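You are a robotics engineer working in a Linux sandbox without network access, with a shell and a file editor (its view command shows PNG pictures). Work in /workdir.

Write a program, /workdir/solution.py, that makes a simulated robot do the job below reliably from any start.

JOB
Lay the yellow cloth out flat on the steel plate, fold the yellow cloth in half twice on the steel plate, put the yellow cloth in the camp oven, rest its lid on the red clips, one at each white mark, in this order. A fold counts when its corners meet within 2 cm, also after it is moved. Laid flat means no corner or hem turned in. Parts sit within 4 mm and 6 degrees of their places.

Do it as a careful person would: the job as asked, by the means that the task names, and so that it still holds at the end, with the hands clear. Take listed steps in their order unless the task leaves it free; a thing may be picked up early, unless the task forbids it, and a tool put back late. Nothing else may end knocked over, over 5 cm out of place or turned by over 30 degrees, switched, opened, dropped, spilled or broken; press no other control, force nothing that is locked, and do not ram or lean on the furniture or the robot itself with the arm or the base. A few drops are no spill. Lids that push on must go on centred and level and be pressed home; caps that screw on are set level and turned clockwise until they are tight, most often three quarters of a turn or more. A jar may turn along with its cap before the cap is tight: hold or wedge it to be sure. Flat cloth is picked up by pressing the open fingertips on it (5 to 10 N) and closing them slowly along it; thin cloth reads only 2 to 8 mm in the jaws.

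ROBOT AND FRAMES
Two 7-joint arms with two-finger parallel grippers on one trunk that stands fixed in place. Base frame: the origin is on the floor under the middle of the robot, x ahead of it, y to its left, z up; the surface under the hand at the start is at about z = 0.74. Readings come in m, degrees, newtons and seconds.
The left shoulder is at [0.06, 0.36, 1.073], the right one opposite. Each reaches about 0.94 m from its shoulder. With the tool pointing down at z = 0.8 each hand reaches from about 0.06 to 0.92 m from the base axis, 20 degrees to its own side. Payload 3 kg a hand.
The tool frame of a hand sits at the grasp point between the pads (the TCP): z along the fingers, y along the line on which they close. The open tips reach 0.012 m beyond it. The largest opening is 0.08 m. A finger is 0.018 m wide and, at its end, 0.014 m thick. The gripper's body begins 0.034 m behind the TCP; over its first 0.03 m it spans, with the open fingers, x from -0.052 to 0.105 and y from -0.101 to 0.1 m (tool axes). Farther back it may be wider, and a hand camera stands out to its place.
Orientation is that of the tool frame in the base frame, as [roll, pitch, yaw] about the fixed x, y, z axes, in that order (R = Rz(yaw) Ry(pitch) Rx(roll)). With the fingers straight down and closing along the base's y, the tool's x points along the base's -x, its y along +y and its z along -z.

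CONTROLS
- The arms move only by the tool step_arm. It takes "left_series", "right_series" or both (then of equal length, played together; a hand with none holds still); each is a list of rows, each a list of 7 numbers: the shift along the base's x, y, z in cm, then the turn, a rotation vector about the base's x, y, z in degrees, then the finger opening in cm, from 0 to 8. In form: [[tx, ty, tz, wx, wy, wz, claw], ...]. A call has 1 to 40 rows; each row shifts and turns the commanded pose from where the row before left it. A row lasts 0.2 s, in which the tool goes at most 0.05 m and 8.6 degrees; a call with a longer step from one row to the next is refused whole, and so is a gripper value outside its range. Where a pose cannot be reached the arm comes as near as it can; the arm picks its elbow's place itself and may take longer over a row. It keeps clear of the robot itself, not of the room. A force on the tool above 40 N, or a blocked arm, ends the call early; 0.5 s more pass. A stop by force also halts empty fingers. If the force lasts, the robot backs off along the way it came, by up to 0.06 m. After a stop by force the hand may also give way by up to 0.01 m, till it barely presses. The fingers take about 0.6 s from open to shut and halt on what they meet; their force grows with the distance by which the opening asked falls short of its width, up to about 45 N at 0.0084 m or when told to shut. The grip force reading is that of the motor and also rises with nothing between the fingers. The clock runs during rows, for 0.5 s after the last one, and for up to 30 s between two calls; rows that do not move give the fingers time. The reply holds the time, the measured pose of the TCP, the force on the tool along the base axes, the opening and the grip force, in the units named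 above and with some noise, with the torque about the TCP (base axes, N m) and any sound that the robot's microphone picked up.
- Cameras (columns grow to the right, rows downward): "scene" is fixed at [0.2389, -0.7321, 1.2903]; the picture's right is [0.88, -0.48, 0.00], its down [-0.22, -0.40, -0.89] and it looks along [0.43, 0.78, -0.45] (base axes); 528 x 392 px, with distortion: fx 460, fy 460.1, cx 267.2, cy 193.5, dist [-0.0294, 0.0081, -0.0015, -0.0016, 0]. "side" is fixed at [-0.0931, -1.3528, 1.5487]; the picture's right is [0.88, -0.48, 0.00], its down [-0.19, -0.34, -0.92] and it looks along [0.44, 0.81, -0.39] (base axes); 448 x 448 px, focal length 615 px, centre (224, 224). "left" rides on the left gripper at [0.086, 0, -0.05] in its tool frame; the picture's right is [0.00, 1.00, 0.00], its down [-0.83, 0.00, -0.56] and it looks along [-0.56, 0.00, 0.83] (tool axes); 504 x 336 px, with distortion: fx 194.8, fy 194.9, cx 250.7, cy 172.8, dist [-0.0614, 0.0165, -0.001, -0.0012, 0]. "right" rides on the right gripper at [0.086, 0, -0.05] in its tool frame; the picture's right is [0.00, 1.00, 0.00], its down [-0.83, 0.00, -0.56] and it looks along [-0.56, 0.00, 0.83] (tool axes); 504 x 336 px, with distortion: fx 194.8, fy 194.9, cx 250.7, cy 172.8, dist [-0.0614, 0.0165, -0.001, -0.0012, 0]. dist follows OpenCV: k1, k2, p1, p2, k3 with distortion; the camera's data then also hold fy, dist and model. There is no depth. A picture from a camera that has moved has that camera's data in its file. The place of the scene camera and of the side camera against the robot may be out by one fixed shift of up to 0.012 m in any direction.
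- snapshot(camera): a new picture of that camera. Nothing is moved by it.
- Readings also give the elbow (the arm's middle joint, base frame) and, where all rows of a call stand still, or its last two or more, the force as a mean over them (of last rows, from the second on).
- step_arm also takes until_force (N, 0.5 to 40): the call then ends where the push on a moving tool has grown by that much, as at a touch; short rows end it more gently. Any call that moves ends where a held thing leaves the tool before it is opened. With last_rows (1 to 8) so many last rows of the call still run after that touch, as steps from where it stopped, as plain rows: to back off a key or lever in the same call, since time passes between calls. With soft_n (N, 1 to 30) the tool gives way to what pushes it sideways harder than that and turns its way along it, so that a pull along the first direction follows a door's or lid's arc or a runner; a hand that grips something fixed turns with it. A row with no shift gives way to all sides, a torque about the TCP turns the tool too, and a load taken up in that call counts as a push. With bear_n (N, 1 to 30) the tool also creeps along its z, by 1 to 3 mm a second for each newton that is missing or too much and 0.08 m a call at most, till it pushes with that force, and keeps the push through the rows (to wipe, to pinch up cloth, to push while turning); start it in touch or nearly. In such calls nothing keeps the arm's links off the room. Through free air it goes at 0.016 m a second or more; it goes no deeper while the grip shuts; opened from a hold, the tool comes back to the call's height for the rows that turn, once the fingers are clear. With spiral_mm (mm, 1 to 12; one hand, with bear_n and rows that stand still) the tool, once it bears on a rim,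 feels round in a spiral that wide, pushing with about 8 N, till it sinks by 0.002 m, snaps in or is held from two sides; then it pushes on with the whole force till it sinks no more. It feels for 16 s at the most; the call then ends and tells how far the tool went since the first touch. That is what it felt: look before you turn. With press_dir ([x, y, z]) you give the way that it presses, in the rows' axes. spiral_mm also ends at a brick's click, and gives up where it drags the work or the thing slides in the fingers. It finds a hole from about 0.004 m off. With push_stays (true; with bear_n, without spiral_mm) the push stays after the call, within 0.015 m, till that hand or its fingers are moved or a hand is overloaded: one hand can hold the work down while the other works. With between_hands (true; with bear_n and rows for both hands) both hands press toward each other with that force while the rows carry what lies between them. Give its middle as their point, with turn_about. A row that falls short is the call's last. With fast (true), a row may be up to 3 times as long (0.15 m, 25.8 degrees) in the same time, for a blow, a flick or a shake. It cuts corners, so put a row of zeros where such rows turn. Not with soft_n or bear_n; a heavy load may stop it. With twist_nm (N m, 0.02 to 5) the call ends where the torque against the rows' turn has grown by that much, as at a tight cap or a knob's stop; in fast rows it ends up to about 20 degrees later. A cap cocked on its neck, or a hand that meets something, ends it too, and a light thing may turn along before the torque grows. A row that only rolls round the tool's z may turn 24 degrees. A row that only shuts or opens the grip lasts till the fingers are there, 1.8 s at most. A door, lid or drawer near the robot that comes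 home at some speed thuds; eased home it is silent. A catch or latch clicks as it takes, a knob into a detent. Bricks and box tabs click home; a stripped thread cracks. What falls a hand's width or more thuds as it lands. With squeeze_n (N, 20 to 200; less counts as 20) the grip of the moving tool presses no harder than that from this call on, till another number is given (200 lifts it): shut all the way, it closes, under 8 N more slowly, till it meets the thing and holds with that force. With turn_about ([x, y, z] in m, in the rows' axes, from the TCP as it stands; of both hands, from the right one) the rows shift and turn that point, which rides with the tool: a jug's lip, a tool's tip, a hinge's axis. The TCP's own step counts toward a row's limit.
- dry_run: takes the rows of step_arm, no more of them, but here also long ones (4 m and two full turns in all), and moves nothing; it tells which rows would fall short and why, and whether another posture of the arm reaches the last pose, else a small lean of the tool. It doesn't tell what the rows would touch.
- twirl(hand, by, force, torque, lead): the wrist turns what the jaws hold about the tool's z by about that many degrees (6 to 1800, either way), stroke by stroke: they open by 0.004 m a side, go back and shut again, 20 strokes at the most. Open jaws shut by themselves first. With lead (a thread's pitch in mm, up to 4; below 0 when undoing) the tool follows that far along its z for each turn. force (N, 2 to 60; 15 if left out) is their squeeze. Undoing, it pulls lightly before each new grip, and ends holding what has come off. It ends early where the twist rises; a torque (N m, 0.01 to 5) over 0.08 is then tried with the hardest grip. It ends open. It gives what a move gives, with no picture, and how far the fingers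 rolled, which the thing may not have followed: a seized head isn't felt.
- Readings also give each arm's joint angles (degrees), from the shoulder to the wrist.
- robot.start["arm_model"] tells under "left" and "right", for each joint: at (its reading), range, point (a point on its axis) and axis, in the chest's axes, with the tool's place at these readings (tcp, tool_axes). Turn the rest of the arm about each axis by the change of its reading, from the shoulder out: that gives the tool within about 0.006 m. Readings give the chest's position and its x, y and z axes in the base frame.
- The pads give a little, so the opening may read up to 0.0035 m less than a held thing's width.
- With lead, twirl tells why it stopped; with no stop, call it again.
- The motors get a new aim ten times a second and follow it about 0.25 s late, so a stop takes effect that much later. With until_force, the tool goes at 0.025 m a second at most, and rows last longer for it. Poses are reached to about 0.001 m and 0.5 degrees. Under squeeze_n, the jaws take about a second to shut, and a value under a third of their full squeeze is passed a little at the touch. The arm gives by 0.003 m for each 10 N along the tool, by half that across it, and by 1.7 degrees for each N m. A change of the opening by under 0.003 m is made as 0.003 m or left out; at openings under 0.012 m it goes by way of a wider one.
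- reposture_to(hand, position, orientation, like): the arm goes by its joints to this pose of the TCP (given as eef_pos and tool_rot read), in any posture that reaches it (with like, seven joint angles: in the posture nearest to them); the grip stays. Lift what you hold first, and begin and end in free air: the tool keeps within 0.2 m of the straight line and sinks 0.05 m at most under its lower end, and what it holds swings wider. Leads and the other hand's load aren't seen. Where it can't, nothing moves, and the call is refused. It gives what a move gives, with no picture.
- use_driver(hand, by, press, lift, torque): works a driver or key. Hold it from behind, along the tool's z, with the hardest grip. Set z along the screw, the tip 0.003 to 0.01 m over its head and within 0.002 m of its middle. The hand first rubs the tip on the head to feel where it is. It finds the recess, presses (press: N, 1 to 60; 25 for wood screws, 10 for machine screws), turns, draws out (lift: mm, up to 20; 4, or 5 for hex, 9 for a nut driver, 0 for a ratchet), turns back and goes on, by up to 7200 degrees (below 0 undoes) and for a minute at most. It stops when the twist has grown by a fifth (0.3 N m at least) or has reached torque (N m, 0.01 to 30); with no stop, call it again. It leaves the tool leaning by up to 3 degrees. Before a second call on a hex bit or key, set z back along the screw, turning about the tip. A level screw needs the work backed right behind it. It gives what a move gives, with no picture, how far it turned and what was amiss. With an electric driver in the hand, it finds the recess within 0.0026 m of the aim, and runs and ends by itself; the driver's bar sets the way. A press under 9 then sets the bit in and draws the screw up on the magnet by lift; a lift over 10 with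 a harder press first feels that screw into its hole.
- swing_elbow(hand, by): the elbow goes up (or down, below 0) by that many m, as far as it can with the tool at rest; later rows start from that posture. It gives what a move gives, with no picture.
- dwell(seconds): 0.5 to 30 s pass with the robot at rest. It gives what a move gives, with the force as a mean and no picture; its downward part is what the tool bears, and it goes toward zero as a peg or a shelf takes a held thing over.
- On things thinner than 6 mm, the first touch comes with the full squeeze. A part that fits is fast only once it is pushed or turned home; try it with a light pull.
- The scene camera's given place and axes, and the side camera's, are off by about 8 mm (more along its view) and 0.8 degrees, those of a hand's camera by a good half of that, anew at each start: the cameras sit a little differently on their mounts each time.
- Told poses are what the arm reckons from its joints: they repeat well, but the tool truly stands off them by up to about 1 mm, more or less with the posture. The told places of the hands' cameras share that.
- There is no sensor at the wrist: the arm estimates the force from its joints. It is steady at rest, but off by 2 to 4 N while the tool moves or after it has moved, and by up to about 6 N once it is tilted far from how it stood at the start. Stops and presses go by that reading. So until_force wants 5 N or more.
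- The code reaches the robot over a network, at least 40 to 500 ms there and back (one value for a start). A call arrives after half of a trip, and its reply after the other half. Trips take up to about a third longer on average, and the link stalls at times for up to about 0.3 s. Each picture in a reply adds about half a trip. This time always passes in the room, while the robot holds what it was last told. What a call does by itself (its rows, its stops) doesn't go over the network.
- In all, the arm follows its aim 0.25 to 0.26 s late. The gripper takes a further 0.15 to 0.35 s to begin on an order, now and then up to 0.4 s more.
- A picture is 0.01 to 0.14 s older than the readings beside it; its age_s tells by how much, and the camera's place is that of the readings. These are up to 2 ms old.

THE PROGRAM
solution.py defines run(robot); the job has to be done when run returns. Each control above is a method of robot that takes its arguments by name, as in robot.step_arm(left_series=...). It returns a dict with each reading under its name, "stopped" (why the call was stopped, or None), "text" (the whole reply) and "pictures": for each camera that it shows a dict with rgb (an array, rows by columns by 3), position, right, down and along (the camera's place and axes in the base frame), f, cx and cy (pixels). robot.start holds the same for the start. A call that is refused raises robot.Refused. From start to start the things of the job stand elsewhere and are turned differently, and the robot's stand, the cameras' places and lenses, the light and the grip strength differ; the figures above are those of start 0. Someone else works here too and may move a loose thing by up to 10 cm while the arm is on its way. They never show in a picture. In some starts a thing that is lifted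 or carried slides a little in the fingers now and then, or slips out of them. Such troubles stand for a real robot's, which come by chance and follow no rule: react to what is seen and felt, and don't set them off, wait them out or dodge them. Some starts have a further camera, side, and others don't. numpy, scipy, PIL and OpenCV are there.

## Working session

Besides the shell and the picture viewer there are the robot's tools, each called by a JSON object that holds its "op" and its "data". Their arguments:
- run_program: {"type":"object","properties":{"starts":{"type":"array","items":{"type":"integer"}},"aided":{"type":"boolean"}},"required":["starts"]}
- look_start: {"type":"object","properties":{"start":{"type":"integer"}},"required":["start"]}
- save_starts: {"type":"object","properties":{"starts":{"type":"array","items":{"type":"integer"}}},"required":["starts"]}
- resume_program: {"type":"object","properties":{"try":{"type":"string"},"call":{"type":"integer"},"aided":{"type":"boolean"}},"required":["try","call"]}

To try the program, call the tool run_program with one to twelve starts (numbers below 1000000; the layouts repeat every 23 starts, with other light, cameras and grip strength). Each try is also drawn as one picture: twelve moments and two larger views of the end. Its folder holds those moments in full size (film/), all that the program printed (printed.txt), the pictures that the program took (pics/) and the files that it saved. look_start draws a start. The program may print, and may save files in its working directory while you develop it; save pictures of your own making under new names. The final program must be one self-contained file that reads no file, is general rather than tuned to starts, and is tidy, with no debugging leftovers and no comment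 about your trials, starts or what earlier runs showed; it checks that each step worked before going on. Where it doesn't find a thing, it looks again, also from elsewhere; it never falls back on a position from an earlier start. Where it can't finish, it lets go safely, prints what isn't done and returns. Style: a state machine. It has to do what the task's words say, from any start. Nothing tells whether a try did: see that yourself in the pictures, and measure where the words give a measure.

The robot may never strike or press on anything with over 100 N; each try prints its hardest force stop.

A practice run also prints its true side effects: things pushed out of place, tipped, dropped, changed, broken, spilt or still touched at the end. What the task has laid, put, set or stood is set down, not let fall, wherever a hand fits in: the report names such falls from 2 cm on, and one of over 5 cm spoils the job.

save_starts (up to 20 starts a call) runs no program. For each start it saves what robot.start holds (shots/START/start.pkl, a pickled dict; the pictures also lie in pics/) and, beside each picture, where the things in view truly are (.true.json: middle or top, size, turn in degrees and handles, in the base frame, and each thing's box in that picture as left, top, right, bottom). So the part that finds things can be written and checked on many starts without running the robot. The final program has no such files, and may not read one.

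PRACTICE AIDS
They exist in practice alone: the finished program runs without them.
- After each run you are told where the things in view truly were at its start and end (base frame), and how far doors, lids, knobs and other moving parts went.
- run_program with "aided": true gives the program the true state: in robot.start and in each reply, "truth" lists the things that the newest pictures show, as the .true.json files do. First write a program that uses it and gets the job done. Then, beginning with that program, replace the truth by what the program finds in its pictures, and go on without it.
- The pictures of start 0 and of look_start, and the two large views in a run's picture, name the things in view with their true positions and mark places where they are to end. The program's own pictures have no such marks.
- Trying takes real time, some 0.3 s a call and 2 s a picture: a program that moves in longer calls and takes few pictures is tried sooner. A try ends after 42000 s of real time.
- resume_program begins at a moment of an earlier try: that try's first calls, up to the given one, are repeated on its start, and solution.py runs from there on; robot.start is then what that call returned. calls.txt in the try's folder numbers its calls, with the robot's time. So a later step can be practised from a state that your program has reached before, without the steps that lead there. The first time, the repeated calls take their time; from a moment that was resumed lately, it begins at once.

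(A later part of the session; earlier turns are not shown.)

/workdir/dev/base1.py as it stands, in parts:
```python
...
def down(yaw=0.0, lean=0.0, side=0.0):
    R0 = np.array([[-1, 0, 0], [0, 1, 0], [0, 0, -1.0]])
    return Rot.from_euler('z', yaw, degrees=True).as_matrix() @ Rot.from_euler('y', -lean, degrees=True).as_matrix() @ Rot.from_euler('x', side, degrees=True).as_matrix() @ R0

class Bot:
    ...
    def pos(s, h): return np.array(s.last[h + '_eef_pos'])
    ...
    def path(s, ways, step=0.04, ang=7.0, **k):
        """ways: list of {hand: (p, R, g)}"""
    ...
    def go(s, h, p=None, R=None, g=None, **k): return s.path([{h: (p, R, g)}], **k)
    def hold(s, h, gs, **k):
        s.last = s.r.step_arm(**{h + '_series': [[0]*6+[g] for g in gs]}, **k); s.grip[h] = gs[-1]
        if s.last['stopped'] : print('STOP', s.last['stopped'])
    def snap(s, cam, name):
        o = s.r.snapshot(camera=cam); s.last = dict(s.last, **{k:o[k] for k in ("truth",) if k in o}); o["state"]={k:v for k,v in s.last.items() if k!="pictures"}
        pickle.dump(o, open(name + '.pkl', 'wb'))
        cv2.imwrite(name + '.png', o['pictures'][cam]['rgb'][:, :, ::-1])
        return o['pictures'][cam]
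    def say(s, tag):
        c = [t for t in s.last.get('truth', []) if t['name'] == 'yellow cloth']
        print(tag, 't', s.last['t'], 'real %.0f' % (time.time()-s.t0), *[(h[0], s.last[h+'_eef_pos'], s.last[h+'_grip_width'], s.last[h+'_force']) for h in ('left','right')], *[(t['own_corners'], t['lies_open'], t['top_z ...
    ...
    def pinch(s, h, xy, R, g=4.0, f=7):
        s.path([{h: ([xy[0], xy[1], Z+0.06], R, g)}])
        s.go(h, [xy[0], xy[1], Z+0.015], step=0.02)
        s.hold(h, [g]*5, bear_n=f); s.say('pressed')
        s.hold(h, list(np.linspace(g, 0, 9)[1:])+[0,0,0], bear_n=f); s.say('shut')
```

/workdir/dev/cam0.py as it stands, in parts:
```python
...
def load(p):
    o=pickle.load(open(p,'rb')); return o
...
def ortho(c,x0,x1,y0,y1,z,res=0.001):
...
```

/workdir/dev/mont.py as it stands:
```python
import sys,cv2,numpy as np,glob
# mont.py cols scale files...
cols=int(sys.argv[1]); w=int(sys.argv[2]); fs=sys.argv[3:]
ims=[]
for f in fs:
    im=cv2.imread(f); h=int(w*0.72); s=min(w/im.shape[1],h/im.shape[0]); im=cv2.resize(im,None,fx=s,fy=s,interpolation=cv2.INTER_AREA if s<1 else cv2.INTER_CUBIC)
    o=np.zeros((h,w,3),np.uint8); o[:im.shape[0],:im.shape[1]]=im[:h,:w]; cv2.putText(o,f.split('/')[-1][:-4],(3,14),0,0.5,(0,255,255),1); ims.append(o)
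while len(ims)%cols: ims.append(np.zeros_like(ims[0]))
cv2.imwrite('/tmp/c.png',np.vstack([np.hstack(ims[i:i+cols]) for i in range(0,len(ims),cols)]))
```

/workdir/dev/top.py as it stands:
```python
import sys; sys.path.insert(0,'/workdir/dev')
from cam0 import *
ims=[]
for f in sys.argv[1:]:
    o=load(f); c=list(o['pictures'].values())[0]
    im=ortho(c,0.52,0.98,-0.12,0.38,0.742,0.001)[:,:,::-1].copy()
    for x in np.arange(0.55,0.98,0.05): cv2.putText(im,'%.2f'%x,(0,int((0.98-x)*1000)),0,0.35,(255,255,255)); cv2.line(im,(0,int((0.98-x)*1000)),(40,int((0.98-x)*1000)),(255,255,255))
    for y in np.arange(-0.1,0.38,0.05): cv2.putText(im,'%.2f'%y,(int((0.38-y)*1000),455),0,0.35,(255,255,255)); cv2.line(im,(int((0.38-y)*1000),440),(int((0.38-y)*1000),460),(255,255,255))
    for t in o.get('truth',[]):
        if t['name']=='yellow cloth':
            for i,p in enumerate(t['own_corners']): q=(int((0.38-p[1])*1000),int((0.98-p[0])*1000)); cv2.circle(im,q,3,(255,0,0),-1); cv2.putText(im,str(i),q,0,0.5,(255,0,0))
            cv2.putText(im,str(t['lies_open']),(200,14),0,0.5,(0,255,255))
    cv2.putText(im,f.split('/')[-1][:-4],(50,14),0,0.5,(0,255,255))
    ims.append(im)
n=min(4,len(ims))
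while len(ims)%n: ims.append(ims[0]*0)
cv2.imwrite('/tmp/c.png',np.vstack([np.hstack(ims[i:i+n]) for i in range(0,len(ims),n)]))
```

View /tmp/c.png

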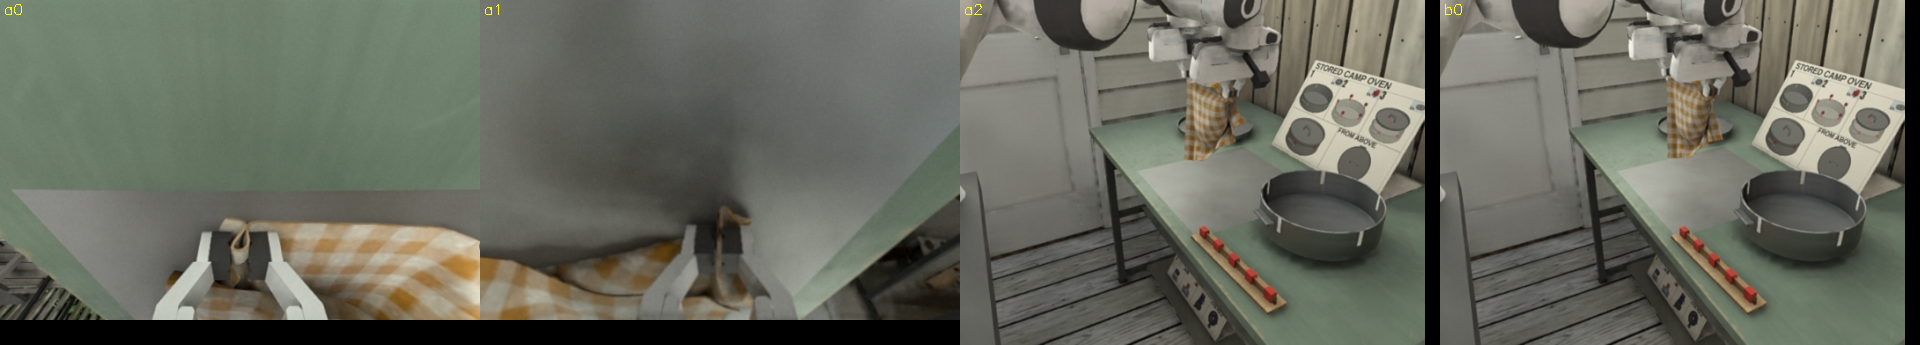

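```bash
cd /workdir/dev; cat > exp4.py <<'E'
def both(x,z,d,yc=0.11,l=10): return {'left':([x,yc+d/2,z],down(-90,l)),'right':([x,yc-d/2,z],down(90,l))}
def run(robot):
    b = Bot(robot)
    d=0.195
    b.path([both(0.72,1.03,d),both(0.775,1.0,d,0.1,20),both(0.775,0.96,d,0.1,20),both(0.70,0.86,d),both(0.63,0.785,d),both(0.615,0.765,d),both(0.615,0.757,d)],step=0.03)
    b.say('down')
    b.path([{'left':(None,None,5),'right':(None,None,5)}])
    b.path([both(0.615,0.83,d+0.03),{'left':([0.70,0.22,0.97],down(0,-25),8),'right':([0.55,-0.2,0.97],down(0,0),8)}])
    b.go('left',[0.70,0.13,0.97])
    b.snap('left','top'); b.say('laid')
E
cat base1.py exp4.py > ../solution.py
```

```text
(no output)
```

{"op": "resume_program", "data": {"try": "011_start0", "call": 41, "aided": true}}

```text
start 0: the program ran to its end; ended at 84 s after 5 calls; force stops 0; side effects: none; picture: runs/012_start0/film.png
truly, at the start (base frame, m): yellow cloth middle [0.676, 0.537, 0.759], its own corners [[0.672, 0.545, 0.741], [0.682, 0.451, 0.746], [0.697, 0.455, 0.763], [0.602, 0.611, 0.741]], 29% lying open; steel plate top [0.765, 0.085, 0.74], turned -90.0 degrees; oven top [0.825, -0.208, 0.766], turned -99.0 degrees; camp oven middle [0.825, -0.208, 0.786], turned -99.0 degrees; rim clip middle [0.591, -0.112, 0.76], turned -87.0 degrees; rim clip middle [0.594, -0.166, 0.76], turned -87.0 degrees; rim clip middle [0.597, -0.22, 0.76], turned -87.0 degrees; rim clip middle [0.6, -0.274, 0.76], turned -87.0 degrees; rim clip middle [0.603, -0.328, 0.76], turned -87.0 degrees; camp oven lid middle [0.945, 0.444, 0.766], turned -88.0 degrees; clip board middle [0.597, -0.22, 0.752], turned -87.0 degrees
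truly, at the end (base frame, m): yellow cloth middle [0.682, 0.103, 0.748], its own corners [[0.761, 0.02, 0.743], [0.585, 0.0, 0.749], [0.576, 0.217, 0.741], [0.704, 0.154, 0.741]], 51% lying open; steel plate top [0.765, 0.085, 0.74], turned -90.0 degrees; oven top [0.825, -0.208, 0.766], turned -99.0 degrees; camp oven middle [0.825, -0.208, 0.786], turned -99.0 degrees; rim clip middle [0.591, -0.112, 0.76], turned -87.0 degrees; rim clip middle [0.594, -0.166, 0.76], turned -87.0 degrees; rim clip middle [0.597, -0.22, 0.76], turned -87.0 degrees; rim clip middle [0.6, -0.274, 0.76], turned -87.0 degrees; rim clip middle [0.603, -0.328, 0.76], turned -87.0 degrees; camp oven lid middle [0.945, 0.444, 0.766], turned -88.0 degrees; clip board middle [0.597, -0.22, 0.752], turned -87.0 degrees
down t 76.0 real 19 ('l', [0.6154, 0.2089, 0.757], 0.0087, [0.1, -1.3, 0.6]) ('r', [0.6149, 0.0114, 0.7568], 0.0034, [0.3, 3.2, 2.5]) ([[0.763, 0.02, 0.743], [0.602, -0.004, 0.749], [0.606, 0.218, 0.741], [0.704, 0.154, 0.741]], 0.46, 0.776)
laid t 83.8 real 33 ('l', [0.7005, 0.1312, 0.9693], 0.0802, [0.0, -0.2, 0.6]) ('r', [0.551, -0.2004, 0.9689], 0.0802, [0.2, -0.1, 0.3]) ([[0.761, 0.02, 0.743], [0.585, 0.0, 0.749], [0.576, 0.217, 0.741], [0.704, 0.154, 0.741]], 0.51, 0.774)
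```

```bash
cd /workdir/runs/012*; tail -1 calls.txt;  python3 ../../dev/top.py top.pkl
```

```text
46 83.8 s snapshot
```

View /tmp/c.png

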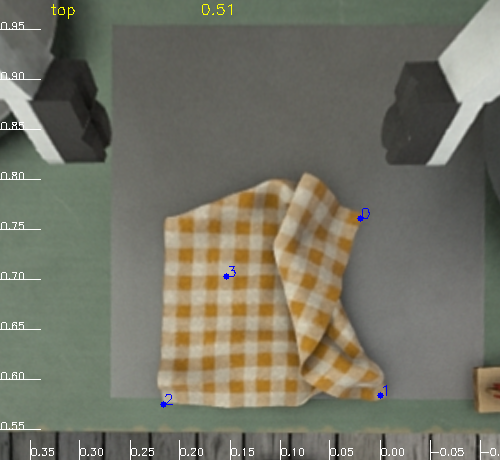

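```bash
cd /workdir/dev; cat > exp4.py <<'E'
def both(x,z,d,yc=0.11,l=10): return {'left':([x,yc+d/2,z],down(-90,l)),'right':([x,yc-d/2,z],down(90,l))}
def run(robot):
    b = Bot(robot)
    b.go('left',[0.603,0.204,0.82],down(-90,0),4)
    b.pinch('left',[0.603,0.204],down(-90,0),4)
    b.go('right',[0.61,0.0,0.84],down(100,0),4)
    b.pinch('right',[0.608,0.017],down(100,0),4)
    b.snap('left','a0'); b.snap('right','a1')
    if min(b.last['left_grip_width'],b.last['right_grip_width'])<0.001: return
    b.path([both(0.61,0.8,0.185),both(0.70,1.02,0.185)],step=0.03)
    b.last=robot.step_arm(left_series=[[0,0.5,0,0,0,0,0]]*10,right_series=[[0,-0.5,0,0,0,0,0]]*10,until_force=5)
    b.say('stretch'); print(b.last['stopped']); b.snap('scene','a2')
    d=b.pos('left')[1]-b.pos('right')[1]-0.006
    b.path([both(0.72,1.03,d),both(0.775,1.03,d,0.1,20)],step=0.03); b.snap('scene','a3'); b.say('hang')
    b.path([both(0.775,0.98,d,0.1,20),both(0.70,0.89,d),both(0.64,0.80,d),both(0.615,0.765,d),both(0.615,0.757,d)],step=0.04)
    b.say('down')
    b.path([{'left':(None,None,4),'right':(None,None,4)}])
    b.path([both(0.615,0.83,d+0.03),{'left':([0.70,0.22,0.97],down(0,-25),8),'right':([0.55,-0.2,0.97],down(0,0),8)}])
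    b.go('left',[0.70,0.13,0.97])
    b.snap('left','top'); b.say('laid')
E
cat base1.py exp4.py > ../solution.py
```

```text
(no output)
```

{"op": "resume_program", "data": {"try": "012_start0", "call": 46, "aided": true}}

```text
start 0: the program ran to its end; ended at 126 s after 22 calls; force stops 0; side effects: none; picture: runs/013_start0/film.png
truly, at the start (base frame, m): yellow cloth middle [0.676, 0.537, 0.759], its own corners [[0.672, 0.545, 0.741], [0.682, 0.451, 0.746], [0.697, 0.455, 0.763], [0.602, 0.611, 0.741]], 29% lying open; steel plate top [0.765, 0.085, 0.74], turned -90.0 degrees; oven top [0.825, -0.208, 0.766], turned -99.0 degrees; camp oven middle [0.825, -0.208, 0.786], turned -99.0 degrees; rim clip middle [0.591, -0.112, 0.76], turned -87.0 degrees; rim clip middle [0.594, -0.166, 0.76], turned -87.0 degrees; rim clip middle [0.597, -0.22, 0.76], turned -87.0 degrees; rim clip middle [0.6, -0.274, 0.76], turned -87.0 degrees; rim clip middle [0.603, -0.328, 0.76], turned -87.0 degrees; camp oven lid middle [0.945, 0.444, 0.766], turned -88.0 degrees; clip board middle [0.597, -0.22, 0.752], turned -87.0 degrees
truly, at the end (base frame, m): yellow cloth middle [0.676, 0.1, 0.747], its own corners [[0.771, 0.017, 0.743], [0.58, 0.004, 0.744], [0.625, 0.215, 0.744], [0.793, 0.179, 0.741]], 51% lying open; steel plate top [0.765, 0.085, 0.74], turned -90.0 degrees; oven top [0.825, -0.208, 0.766], turned -99.0 degrees; camp oven middle [0.825, -0.208, 0.786], turned -99.0 degrees; rim clip middle [0.591, -0.112, 0.76], turned -87.0 degrees; rim clip middle [0.594, -0.166, 0.76], turned -87.0 degrees; rim clip middle [0.597, -0.22, 0.76], turned -87.0 degrees; rim clip middle [0.6, -0.274, 0.76], turned -87.0 degrees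; rim clip middle [0.603, -0.328, 0.76], turned -87.0 degrees; camp oven lid middle [0.945, 0.444, 0.766], turned -88.0 degrees; clip board middle [0.597, -0.22, 0.752], turned -87.0 degrees
pressed t 90.7 real 10 ('l', [0.6037, 0.2044, 0.754], 0.0399, [-0.5, 0.5, 6.8]) ('r', [0.5506, -0.2005, 0.9688], 0.0802, [0.9, 0.8, -1.2]) ([[0.761, 0.02, 0.743], [0.585, 0.0, 0.749], [0.577, 0.217, 0.74], [0.704, 0.154, 0.741]], 0.51, 0.774)
shut t 94.8 real 21 ('l', [0.6041, 0.2042, 0.754], 0.0087, [0.8, 0.4, 6.4]) ('r', [0.5507, -0.2004, 0.9688], 0.0802, [0.9, 0.8, -1.1]) ([[0.759, 0.025, 0.743], [0.585, 0.0, 0.749], [0.593, 0.217, 0.741], [0.696, 0.157, 0.741]], 0.48, 0.774)
pressed t 102.6 real 47 ('l', [0.6038, 0.2043, 0.754], 0.0087, [0.9, -0.4, 6.2]) ('r', [0.609, 0.0181, 0.754], 0.0391, [-1.9, -1.2, 6.8]) ([[0.759, 0.025, 0.743], [0.585, -0.003, 0.741], [0.593, 0.217, 0.741], [0.696, 0.157, 0.741]], 0.48, 0.774)
shut t 110.4 real 78 ('l', [0.6038, 0.2043, 0.754], 0.0087, [0.8, -0.3, 6.2]) ('r', [0.6093, 0.0187, 0.7541], 0.0065, [0.9, 0.5, 6.7]) ([[0.749, 0.019, 0.744], [0.601, 0.0, 0.741], [0.593, 0.217, 0.741], [0.695, 0.157, 0.741]], 0.47, 0.777)
stretch t 114.5 real 98 ('l', [0.6984, 0.2099, 1.0168], 0.0087, [0.5, -2.4, -0.5]) ('r', [0.6977, 0.0099, 1.0163], 0.0038, [-0.2, 3.5, -0.7]) ([[0.788, 0.031, 0.852], [0.685, -0.001, 0.998], [0.694, 0.218, 0.988], [0.698, 0.189, 0.784]], 0.13, 1.033)
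stopped in row 4 (right hand): the force on the tool changed by as much as was asked; the commanded pose now lies on the row's line, as far along as the tool got
hang t 116.5 real 107 ('l', [0.775, 0.1979, 1.0297], 0.0087, [0.2, 0.9, 0.2]) ('r', [0.7748, 0.0022, 1.0295], 0.0038, [0.2, 0.6, -1.4]) ([[0.858, 0.052, 0.861], [0.762, -0.006, 1.01], [0.772, 0.201, 1.0], [0.792, 0.177, 0.798]], 0.15, 1.046)
down t 119.5 real 121 ('l', [0.6152, 0.2066, 0.7582], 0.0087, [-0.6, 1.2, 3.2]) ('r', [0.6155, 0.0131, 0.7563], 0.0038, [0.5, 2.4, -1.4]) ([[0.772, 0.02, 0.745], [0.603, -0.001, 0.741], [0.622, 0.214, 0.742], [0.79, 0.179, 0.741]], 0.49, 0.773)
laid t 126.4 real 134 ('l', [0.6994, 0.1307, 0.9692], 0.0798, [0.1, -0.8, 0.2]) ('r', [0.5503, -0.1995, 0.9699], 0.0802, [0.0, 0.8, -1.3]) ([[0.771, 0.017, 0.743], [0.58, 0.004, 0.744], [0.625, 0.215, 0.744], [0.793, 0.179, 0.741]], 0.51, 0.773)
```

```bash
cd /workdir/runs/013*; tail -1 calls.txt;  python3 ../../dev/top.py top.pkl; cp /tmp/c.png /tmp/t.png; python3 ../../dev/mont.py 3 520 a?.png /tmp/t.png
```

```text
68 126.5 s snapshot
```

View /tmp/c.png

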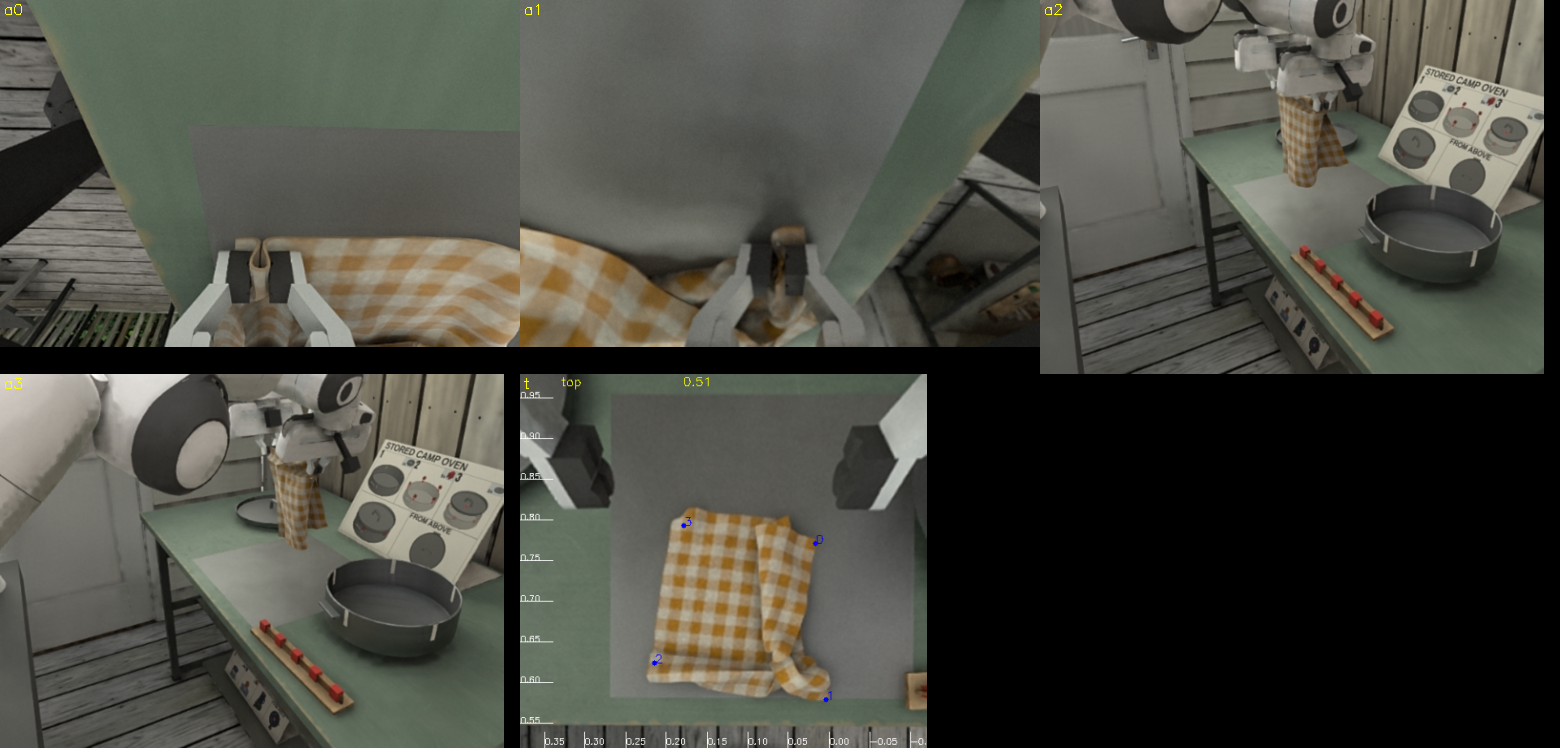

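```bash
cd /workdir/runs/013*; python3 -c "
import sys; sys.path.insert(0,'/workdir/dev')
from cam0 import *
ims=[]
for f in ('../012_start0/top.pkl','top.pkl'):
    c=load(f)['pictures']['left']; ims.append(ortho(c,0.55,0.83,-0.03,0.25,0.742,0.0005)[:,:,::-1])
c=load('a3.pkl')['pictures']['scene']['rgb'][60:200,250:390,::-1]; ims.append(cv2.resize(c,(ims[0].shape[0],)*2,interpolation=cv2.INTER_CUBIC))
cv2.imwrite('/tmp/c.png',np.hstack(ims))
"
```

```text
(no output)
```

View /tmp/c.png

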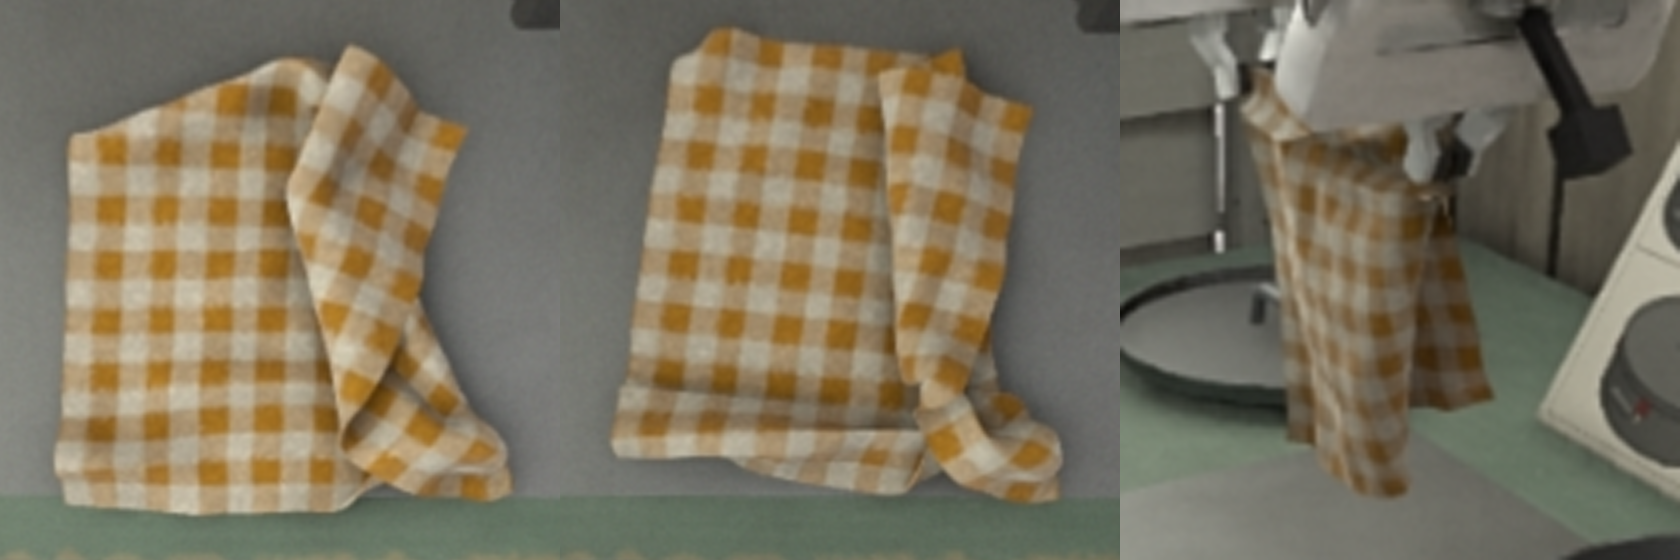

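```bash
cd /workdir/dev; cat > exp4.py <<'E'
def both(x,z,d,yc=0.11,l=10,f=0):
    F=Rot.from_euler('y',-f,degrees=True).as_matrix()
    return {'left':([x,yc+d/2,z],F@down(-90,l)),'right':([x,yc-d/2,z],F@down(90,l))}
def run(robot):
    b = Bot(robot)
    b.go('left',[0.778,0.172,0.82],down(-95,10),4)
    b.pinch('left',[0.778,0.172],down(-95,10),4)
    b.go('right',[0.68,0.0,0.90],down(75,20),4)
    b.go('right',[0.75,0.035,0.85],down(75,20),4)
    b.pinch('right',[0.75,0.035],down(75,20),4)
    b.snap('left','a0'); b.snap('right','a1')
    if min(b.last['left_grip_width'],b.last['right_grip_width'])<0.001: return
    b.path([both(0.74,0.83,0.15,0.11,15),both(0.66,1.03,0.18)],step=0.03)
    b.last=robot.step_arm(left_series=[[0,0.5,0,0,0,0,0]]*10,right_series=[[0,-0.5,0,0,0,0,0]]*10,until_force=5)
    b.say('stretch'); b.snap('scene','a2')
    d=b.pos('left')[1]-b.pos('right')[1]-0.006
    b.path([both(0.51,1.03,d),both(0.51,0.85,d)],step=0.03); b.snap('scene','a3'); b.say('hang')
    b.path([both(0.60,0.82,d,0.13),both(0.78,0.79,d,0.13,15,15),both(0.83,0.785,d,0.13,15,20),both(0.82,0.762,d,0.13,15,20)],step=0.03)
    b.say('down')
    b.path([{'left':(None,None,3),'right':(None,None,3)}])
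    b.path([both(0.80,0.85,d,0.13,15,20),{'left':([0.70,0.22,0.97],down(0,-25),8),'right':([0.55,-0.2,0.97],down(0,0),8)}])
    b.go('left',[0.70,0.13,0.97])
    b.snap('left','top'); b.say('laid')
E
cat base1.py exp4.py > ../solution.py
```

```text
(no output)
```

{"op": "resume_program", "data": {"try": "013_start0", "call": 68, "aided": true}}

```text
start 0: the program ran to its end; ended at 170 s after 23 calls; force stops 1, the hardest at 57 N; side effects: none; picture: runs/014_start0/film.png
truly, at the start (base frame, m): yellow cloth middle [0.676, 0.537, 0.759], its own corners [[0.672, 0.545, 0.741], [0.682, 0.451, 0.746], [0.697, 0.455, 0.763], [0.602, 0.611, 0.741]], 29% lying open; steel plate top [0.765, 0.085, 0.74], turned -90.0 degrees; oven top [0.825, -0.208, 0.766], turned -99.0 degrees; camp oven middle [0.825, -0.208, 0.786], turned -99.0 degrees; rim clip middle [0.591, -0.112, 0.76], turned -87.0 degrees; rim clip middle [0.594, -0.166, 0.76], turned -87.0 degrees; rim clip middle [0.597, -0.22, 0.76], turned -87.0 degrees; rim clip middle [0.6, -0.274, 0.76], turned -87.0 degrees; rim clip middle [0.603, -0.328, 0.76], turned -87.0 degrees; camp oven lid middle [0.945, 0.444, 0.766], turned -88.0 degrees; clip board middle [0.597, -0.22, 0.752], turned -87.0 degrees
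truly, at the end (base frame, m): yellow cloth middle [0.714, 0.138, 0.744], its own corners [[0.83, 0.004, 0.741], [0.576, 0.011, 0.741], [0.585, 0.28, 0.741], [0.811, 0.263, 0.745]], 88% lying open; steel plate top [0.765, 0.085, 0.74], turned -90.0 degrees; oven top [0.837, -0.22, 0.766], turned -105.0 degrees; camp oven middle [0.837, -0.22, 0.786], turned -105.0 degrees; rim clip middle [0.591, -0.112, 0.76], turned -87.0 degrees; rim clip middle [0.594, -0.166, 0.76], turned -87.0 degrees; rim clip middle [0.597, -0.22, 0.76], turned -87.0 degrees; rim clip middle [0.6, -0.274, 0.76], turned -87.0 degrees; rim clip middle [0.603, -0.328, 0.76], turned -87.0 degrees; camp oven lid middle [0.945, 0.444, 0.766], turned -88.0 degrees; clip board middle [0.597, -0.22, 0.752], turned -87.0 degrees
pressed t 133.5 real 9 ('l', [0.7786, 0.1716, 0.7553], 0.0395, [-0.5, 0.8, 7.0]) ('r', [0.55, -0.1998, 0.9702], 0.0802, [0.4, -0.1, -1.1]) ([[0.771, 0.017, 0.744], [0.58, 0.004, 0.744], [0.625, 0.215, 0.744], [0.796, 0.179, 0.74]], 0.51, 0.773)
shut t 139.2 real 24 ('l', [0.779, 0.1715, 0.7556], 0.0023, [0.2, 0.1, 6.0]) ('r', [0.5501, -0.1998, 0.9702], 0.0802, [0.4, -0.1, -1.2]) ([[0.775, 0.014, 0.742], [0.576, 0.012, 0.744], [0.627, 0.216, 0.743], [0.78, 0.18, 0.74]], 0.51, 0.773)
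pressed t 147.2 real 48 ('l', [0.7787, 0.1715, 0.7556], 0.0023, [1.4, 2.0, 5.4]) ('r', [0.7519, 0.0356, 0.7562], 0.0399, [0.7, -0.9, 7.8]) ([[0.775, 0.014, 0.741], [0.576, 0.014, 0.744], [0.627, 0.216, 0.743], [0.78, 0.18, 0.74]], 0.51, 0.774)
shut t 151.7 real 63 ('l', [0.7788, 0.1715, 0.7556], 0.0023, [1.3, 2.0, 5.4]) ('r', [0.7519, 0.036, 0.7563], 0.0023, [1.2, 0.9, 8.2]) ([[0.758, 0.018, 0.74], [0.574, 0.028, 0.742], [0.627, 0.216, 0.743], [0.78, 0.18, 0.74]], 0.5, 0.774)
stretch t 156.8 real 86 ('l', [0.6587, 0.2301, 1.0268], 0.0023, [0.1, -2.1, 0.4]) ('r', [0.6585, -0.0097, 1.0254], 0.0023, [1.2, 3.2, -1.1]) ([[0.663, -0.024, 1.003], [0.659, -0.009, 0.781], [0.683, 0.246, 0.787], [0.659, 0.248, 1.002]], 0.07, 1.026)
hang t 159.8 real 101 ('l', [0.5101, 0.2273, 0.8501], 0.0023, [-0.2, 1.1, 2.0]) ('r', [0.5103, -0.0071, 0.8511], 0.0023, [0.5, 1.6, -1.0]) ([[0.515, -0.022, 0.828], [0.511, -0.011, 0.606], [0.533, 0.248, 0.607], [0.511, 0.246, 0.825]], 0.08, 0.851)
STOP stopped in row 13 (right hand): the force on the tool passed its limit at 57 N (the readings are from after the stop); the commanded pose is now the measured one
down t 163.1 real 116 ('l', [0.7927, 0.2482, 0.7869], 0.0023, [0.7, 2.4, 0.0]) ('r', [0.7913, 0.0189, 0.796], 0.0023, [0.1, 2.0, -0.5]) ([[0.801, 0.004, 0.775], [0.576, 0.011, 0.741], [0.585, 0.28, 0.741], [0.798, 0.263, 0.762]], 0.82, 0.796)
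laid t 169.7 real 125 ('l', [0.699, 0.1308, 0.9694], 0.0802, [-0.5, -0.4, 0.2]) ('r', [0.5495, -0.1996, 0.9702], 0.0802, [1.3, 1.6, -0.9]) ([[0.83, 0.004, 0.741], [0.576, 0.011, 0.741], [0.585, 0.28, 0.741], [0.811, 0.263, 0.745]], 0.88, 0.768)
```

```bash
cd /workdir/runs/014*; tail -1 calls.txt;  python3 ../../dev/top.py top.pkl; cp /tmp/c.png /tmp/t.png; python3 ../../dev/mont.py 3 520 a?.png /tmp/t.png
```

```text
91 169.8 s snapshot
```

View /tmp/c.png

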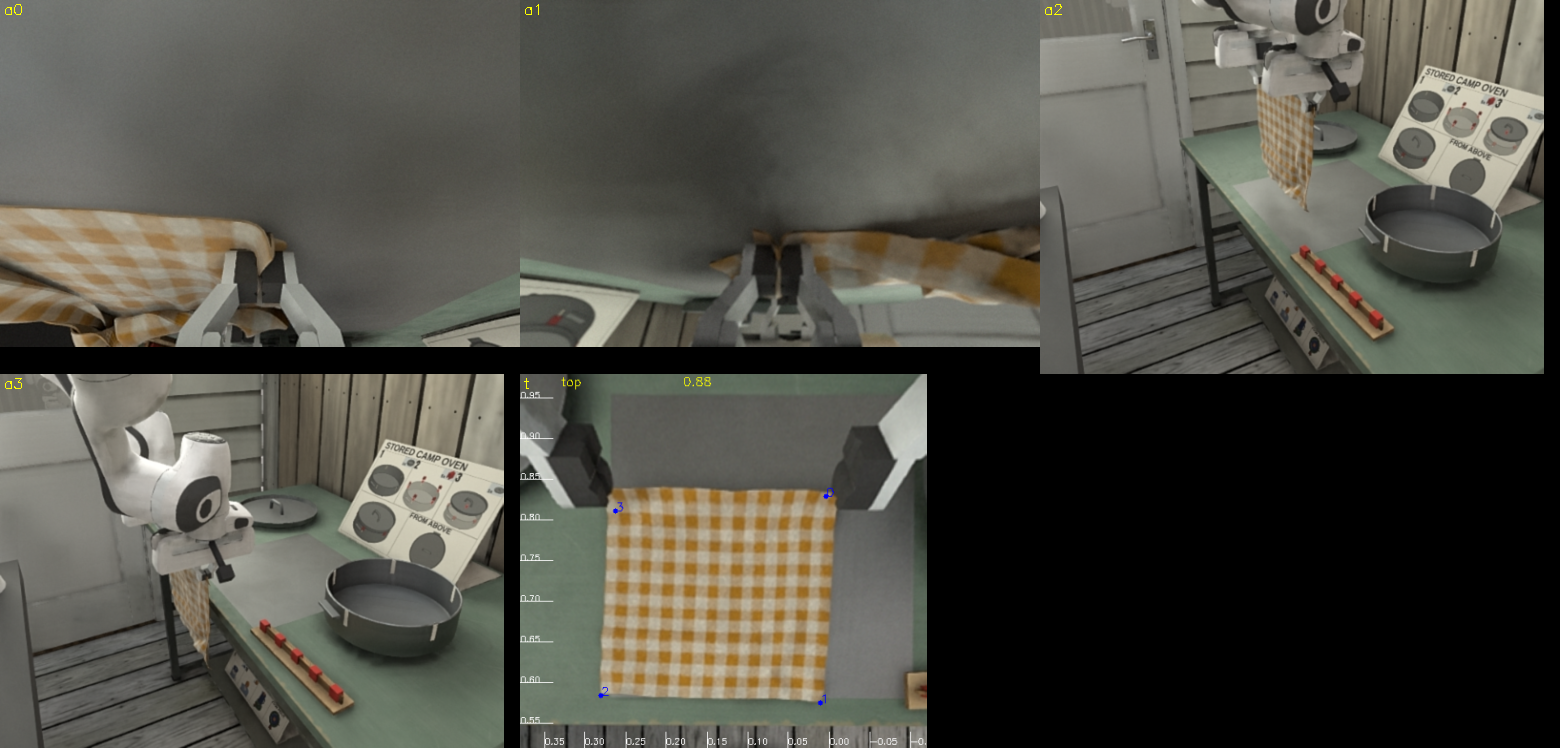

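```bash
cd /workdir/dev; cat >> base1.py <<'E'
    def hold2(s, gs, d=(0,0,0), spread=0, **k):
        s.last = s.r.step_arm(left_series=[[d[0],d[1]+spread,d[2],0,0,0,g] for g in gs], right_series=[[d[0],d[1]-spread,d[2],0,0,0,g] for g in gs], **k); s.grip['left']=s.grip['right']=gs[-1]
        if s.last['stopped'] : print('STOP', s.last['stopped'])
    def top(s,name):
        s.path([{'left':(s.pos('left')+[0,0,0.07],),'right':(s.pos('right')+[0,0,0.07],)},{'left':([0.70,0.22,0.97],down(0,-25),8),'right':([0.55,-0.2,0.97],down(0,0),8)},{'left':([0.70,0.13,0.97],)}])
        s.snap('left',name); s.say(name)
    def say(s, tag):
        c = [t for t in s.last.get('truth', []) if t['name'] == 'yellow cloth']
        f=lambda v:'('+' '.join('%.0f'%(x*1000) for x in v)+')'
        print(tag, s.last['t'], *[h[0]+f(s.last[h+'_eef_pos'])+' w%.1f'%(s.last[h+'_grip_width']*1000)+' F'+f(np.array(s.last[h+'_force'])/1000) for h in ('left','right')], *[''.join(f(p) for p in t['own_corners'])+' %s %s'%(t['lies_open'], t['top_z']) for t in c])
def both(x,z,d,yc=0.135,l=10,f=0,g=None,sk=0):
    F=Rot.from_euler('y',-f,degrees=True).as_matrix()
    return {'left':([x+sk,yc+d/2,z],F@down(-90,l),g),'right':([x-sk,yc-d/2,z],F@down(90,l),g)}
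E
cat > exp4.py <<'E'
def run(robot):
    b = Bot(robot)
    d=0.21
    b.path([both(0.606,0.9,d+0.05,0.146,g=4),both(0.606,0.80,d,0.146,sk=0.0035),both(0.606,0.757,d,0.146,sk=0.0035)])
    b.hold2([4]*4,bear_n=7); b.say('press')
    b.hold2([3.5,3,2.5,2,1.5,1,0.5,0,0],bear_n=7); b.say('shut')
    b.snap('left','a0'); b.snap('right','a1')
    if min(b.last['left_grip_width'],b.last['right_grip_width'])<0.001: return
    b.path([both(0.62,0.83,d,0.14),both(0.72,1.02,d,0.135,10,10),both(0.82,1.02,d,0.135,15,35)],step=0.04)
    b.say('hang'); b.snap('scene','a2')
    b.path([both(0.82,0.98,d,0.135,15,35),both(0.75,0.92,d,0.135,10,25),both(0.65,0.82,d,0.135,10,10),both(0.595,0.785,d)],step=0.04); b.say('dragged')
    b.path([both(0.612,0.757,d)],step=0.015); b.say('down'); b.snap('left','a3')
    b.hold2([0]*3,bear_n=3); b.hold2([0.5,1,1.5,2,2.5,3,3.5,4],bear_n=3); b.say('open'); b.snap('left','a4')
    b.top('top')
E
cat base1.py exp4.py > ../solution.py
```

```text
(no output)
```

{"op": "resume_program", "data": {"try": "014_start0", "call": 91, "aided": true}}

```text
start 0: the program ran to its end; ended at 194 s after 15 calls; force stops 1, the hardest at 57 N; side effects: none; picture: runs/015_start0/film.png
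truly, at the start (base frame, m): yellow cloth middle [0.676, 0.537, 0.759], its own corners [[0.672, 0.545, 0.741], [0.682, 0.451, 0.746], [0.697, 0.455, 0.763], [0.602, 0.611, 0.741]], 29% lying open; steel plate top [0.765, 0.085, 0.74], turned -90.0 degrees; oven top [0.825, -0.208, 0.766], turned -99.0 degrees; camp oven middle [0.825, -0.208, 0.786], turned -99.0 degrees; rim clip middle [0.591, -0.112, 0.76], turned -87.0 degrees; rim clip middle [0.594, -0.166, 0.76], turned -87.0 degrees; rim clip middle [0.597, -0.22, 0.76], turned -87.0 degrees; rim clip middle [0.6, -0.274, 0.76], turned -87.0 degrees; rim clip middle [0.603, -0.328, 0.76], turned -87.0 degrees; camp oven lid middle [0.945, 0.444, 0.766], turned -88.0 degrees; clip board middle [0.597, -0.22, 0.752], turned -87.0 degrees
truly, at the end (base frame, m): yellow cloth middle [0.682, 0.126, 0.744], its own corners [[0.751, -0.018, 0.741], [0.575, 0.001, 0.741], [0.593, 0.274, 0.741], [0.777, 0.245, 0.75]], 78% lying open; steel plate top [0.765, 0.085, 0.74], turned -90.0 degrees; oven top [0.837, -0.22, 0.766], turned -105.0 degrees; camp oven middle [0.837, -0.22, 0.786], turned -105.0 degrees; rim clip middle [0.591, -0.112, 0.76], turned -87.0 degrees; rim clip middle [0.594, -0.166, 0.76], turned -87.0 degrees; rim clip middle [0.597, -0.22, 0.76], turned -87.0 degrees; rim clip middle [0.6, -0.274, 0.76], turned -87.0 degrees; rim clip middle [0.603, -0.328, 0.76], turned -87.0 degrees; camp oven lid middle [0.945, 0.444, 0.766], turned -88.0 degrees; clip board middle [0.597, -0.22, 0.752], turned -87.0 degrees
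press 175.5 l(611 251 755) w39.9 F(-2 1 6) r(602 42 755) w40.3 F(-0 0 8) (830 4 741)(577 11 741)(586 281 741)(811 263 745) 0.88 0.768
shut 178.5 l(612 250 755) w2.3 F(1 1 6) r(603 42 755) w2.3 F(1 1 7) (831 -2 741)(588 14 741)(600 281 741)(820 257 741) 0.89 0.754
hang 181.6 l(819 240 1019) w2.3 F(1 2 1) r(819 30 1016) w2.3 F(-1 -0 -0) (847 1 776)(833 3 988)(825 269 993)(836 259 791) 0.15 1.02
dragged 184.2 l(595 240 783) w2.3 F(1 1 1) r(596 30 785) w2.3 F(0 0 -0) (771 -6 741)(593 0 755)(585 271 761)(774 258 751) 0.78 0.783
down 185.6 l(612 240 758) w2.3 F(0 2 1) r(612 30 758) w2.3 F(0 1 1) (767 -7 741)(596 1 741)(601 272 741)(776 256 750) 0.73 0.76
open 189.9 l(612 240 756) w39.5 F(-0 2 2) r(612 30 756) w39.5 F(3 1 3) (751 -18 741)(577 1 741)(612 274 741)(777 245 750) 0.74 0.765
top 194.4 l(700 131 969) w79.8 F(-0 1 0) r(550 -200 969) w79.8 F(0 1 -1) (751 -18 741)(575 1 741)(593 274 741)(777 245 750) 0.78 0.767
```

```bash
cd /workdir/runs/015*; tail -1 calls.txt;  python3 ../../dev/top.py top.pkl; cp /tmp/c.png /tmp/t.png; python3 ../../dev/mont.py 3 480 a?.png /tmp/t.png
```

```text
106 194.4 s snapshot
```

View /tmp/c.png

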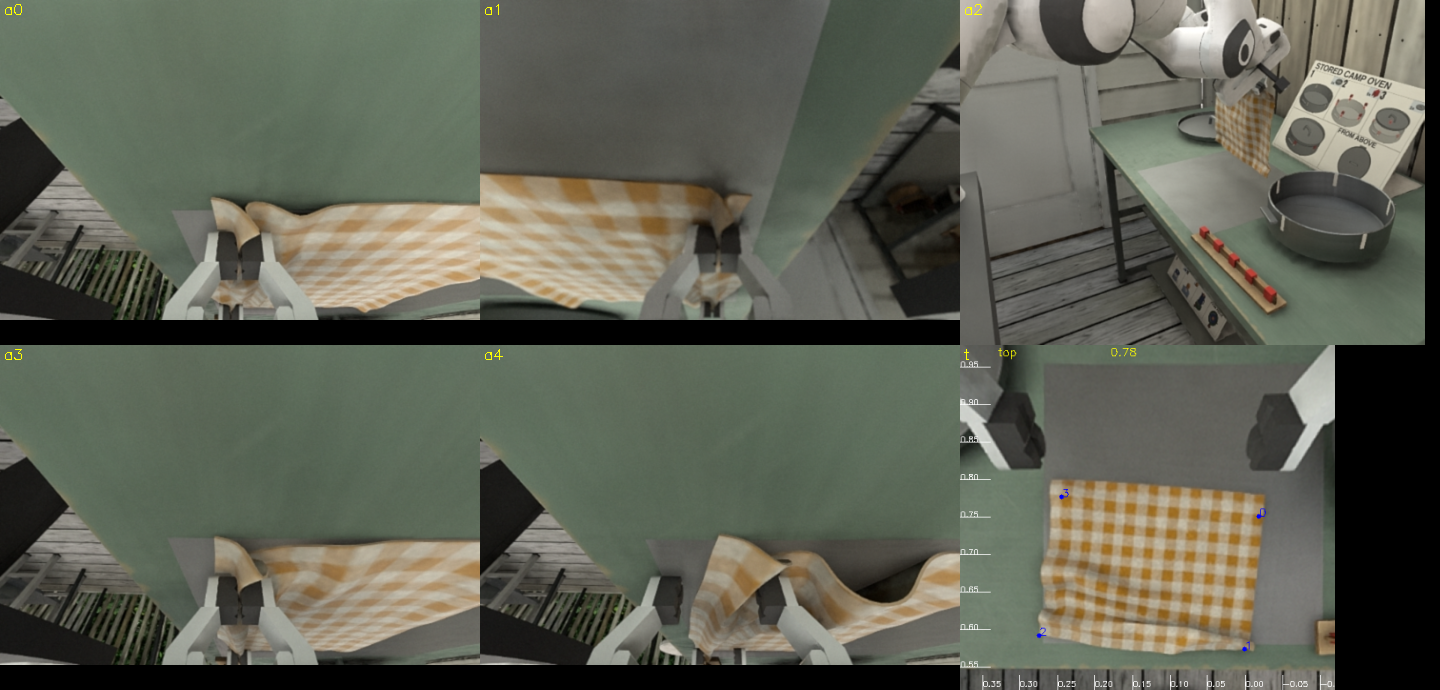

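```bash
cd /workdir/dev; cat > exp5.py <<'E'
def run(robot):
    b = Bot(robot)
    th=40; h='right'
    def tool(az): return down(az+180,-th)
    def tcp(c,az,ztop,up=0):
        R=tool(az); u=np.array([np.cos(np.radians(az)),np.sin(np.radians(az)),0])
        return np.array([c[0],c[1],ztop+up])-0.0025*u-(0.012+0.0012)*R[:,2]
    b.path([{h:([0.58,-0.22,0.95],down(90))},{h:([0.58,-0.22,0.95],down(170))},{h:(tcp((0.597,-0.22),3,0.765,0.10),tool(3),3.2)}]); print(b.last['right_joint angles'])
    b.snap(h,'a0')
    b.go(h,tcp((0.597,-0.22),3,0.765,0.02),step=0.02); b.snap(h,'a1')
    b.go(h,tcp((0.597,-0.22),3,0.765,-0.004),step=0.002,until_force=5); b.say('touch'); print(tcp((0.597,-0.22),3,0.765))
    b.go(h,b.pos(h)+[0,0,0.001])
    b.hold(h,[0,0,0]); b.say('shut'); b.snap(h,'a2')
    for i in range(3):
        b.go(h,b.pos(h)+[0,0,0.003]); b.say('up')
    b.go(h,b.pos(h)+[0,0,0.03],step=0.01); b.snap(h,'a3'); b.say('up')
    print([t for t in b.last['truth'] if t['name']=='rim clip' and t['centre'][2]>0.77])
    az=-27; m=np.array([0.825,-0.208])+0.128*np.array([np.cos(np.radians(az)),np.sin(np.radians(az))])
    b.path([{h:([0.6,-0.22,0.92],)},{h:(tcp(m,az,0.832,0.07),tool(az))},{h:(tcp(m,az,0.832,0.022),)}]); b.say('over'); print(b.last['right_joint angles'], tcp(m,az,0.832,0.022))
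    b.snap(h,'a4'); b.snap('scene','a5')
    print([t for t in b.last['truth'] if t['name']=='rim clip' and t['centre'][2]>0.77])
    b.go(h,tcp(m,az,0.832,-0.004),step=0.003,until_force=5); b.say('touch'); print(tcp(m,az,0.832))
    b.snap(h,'a6')
    b.hold(h,[3,3,3]); b.go(h,b.pos(h)+[-0.01,0,0.04],step=0.01); b.snap(h,'a7')
    print([t for t in b.last['truth'] if t['name']=='rim clip' and t['centre'][2]>0.77])
E
cat base1.py exp5.py > ../solution.py
```

```text
(no output)
```

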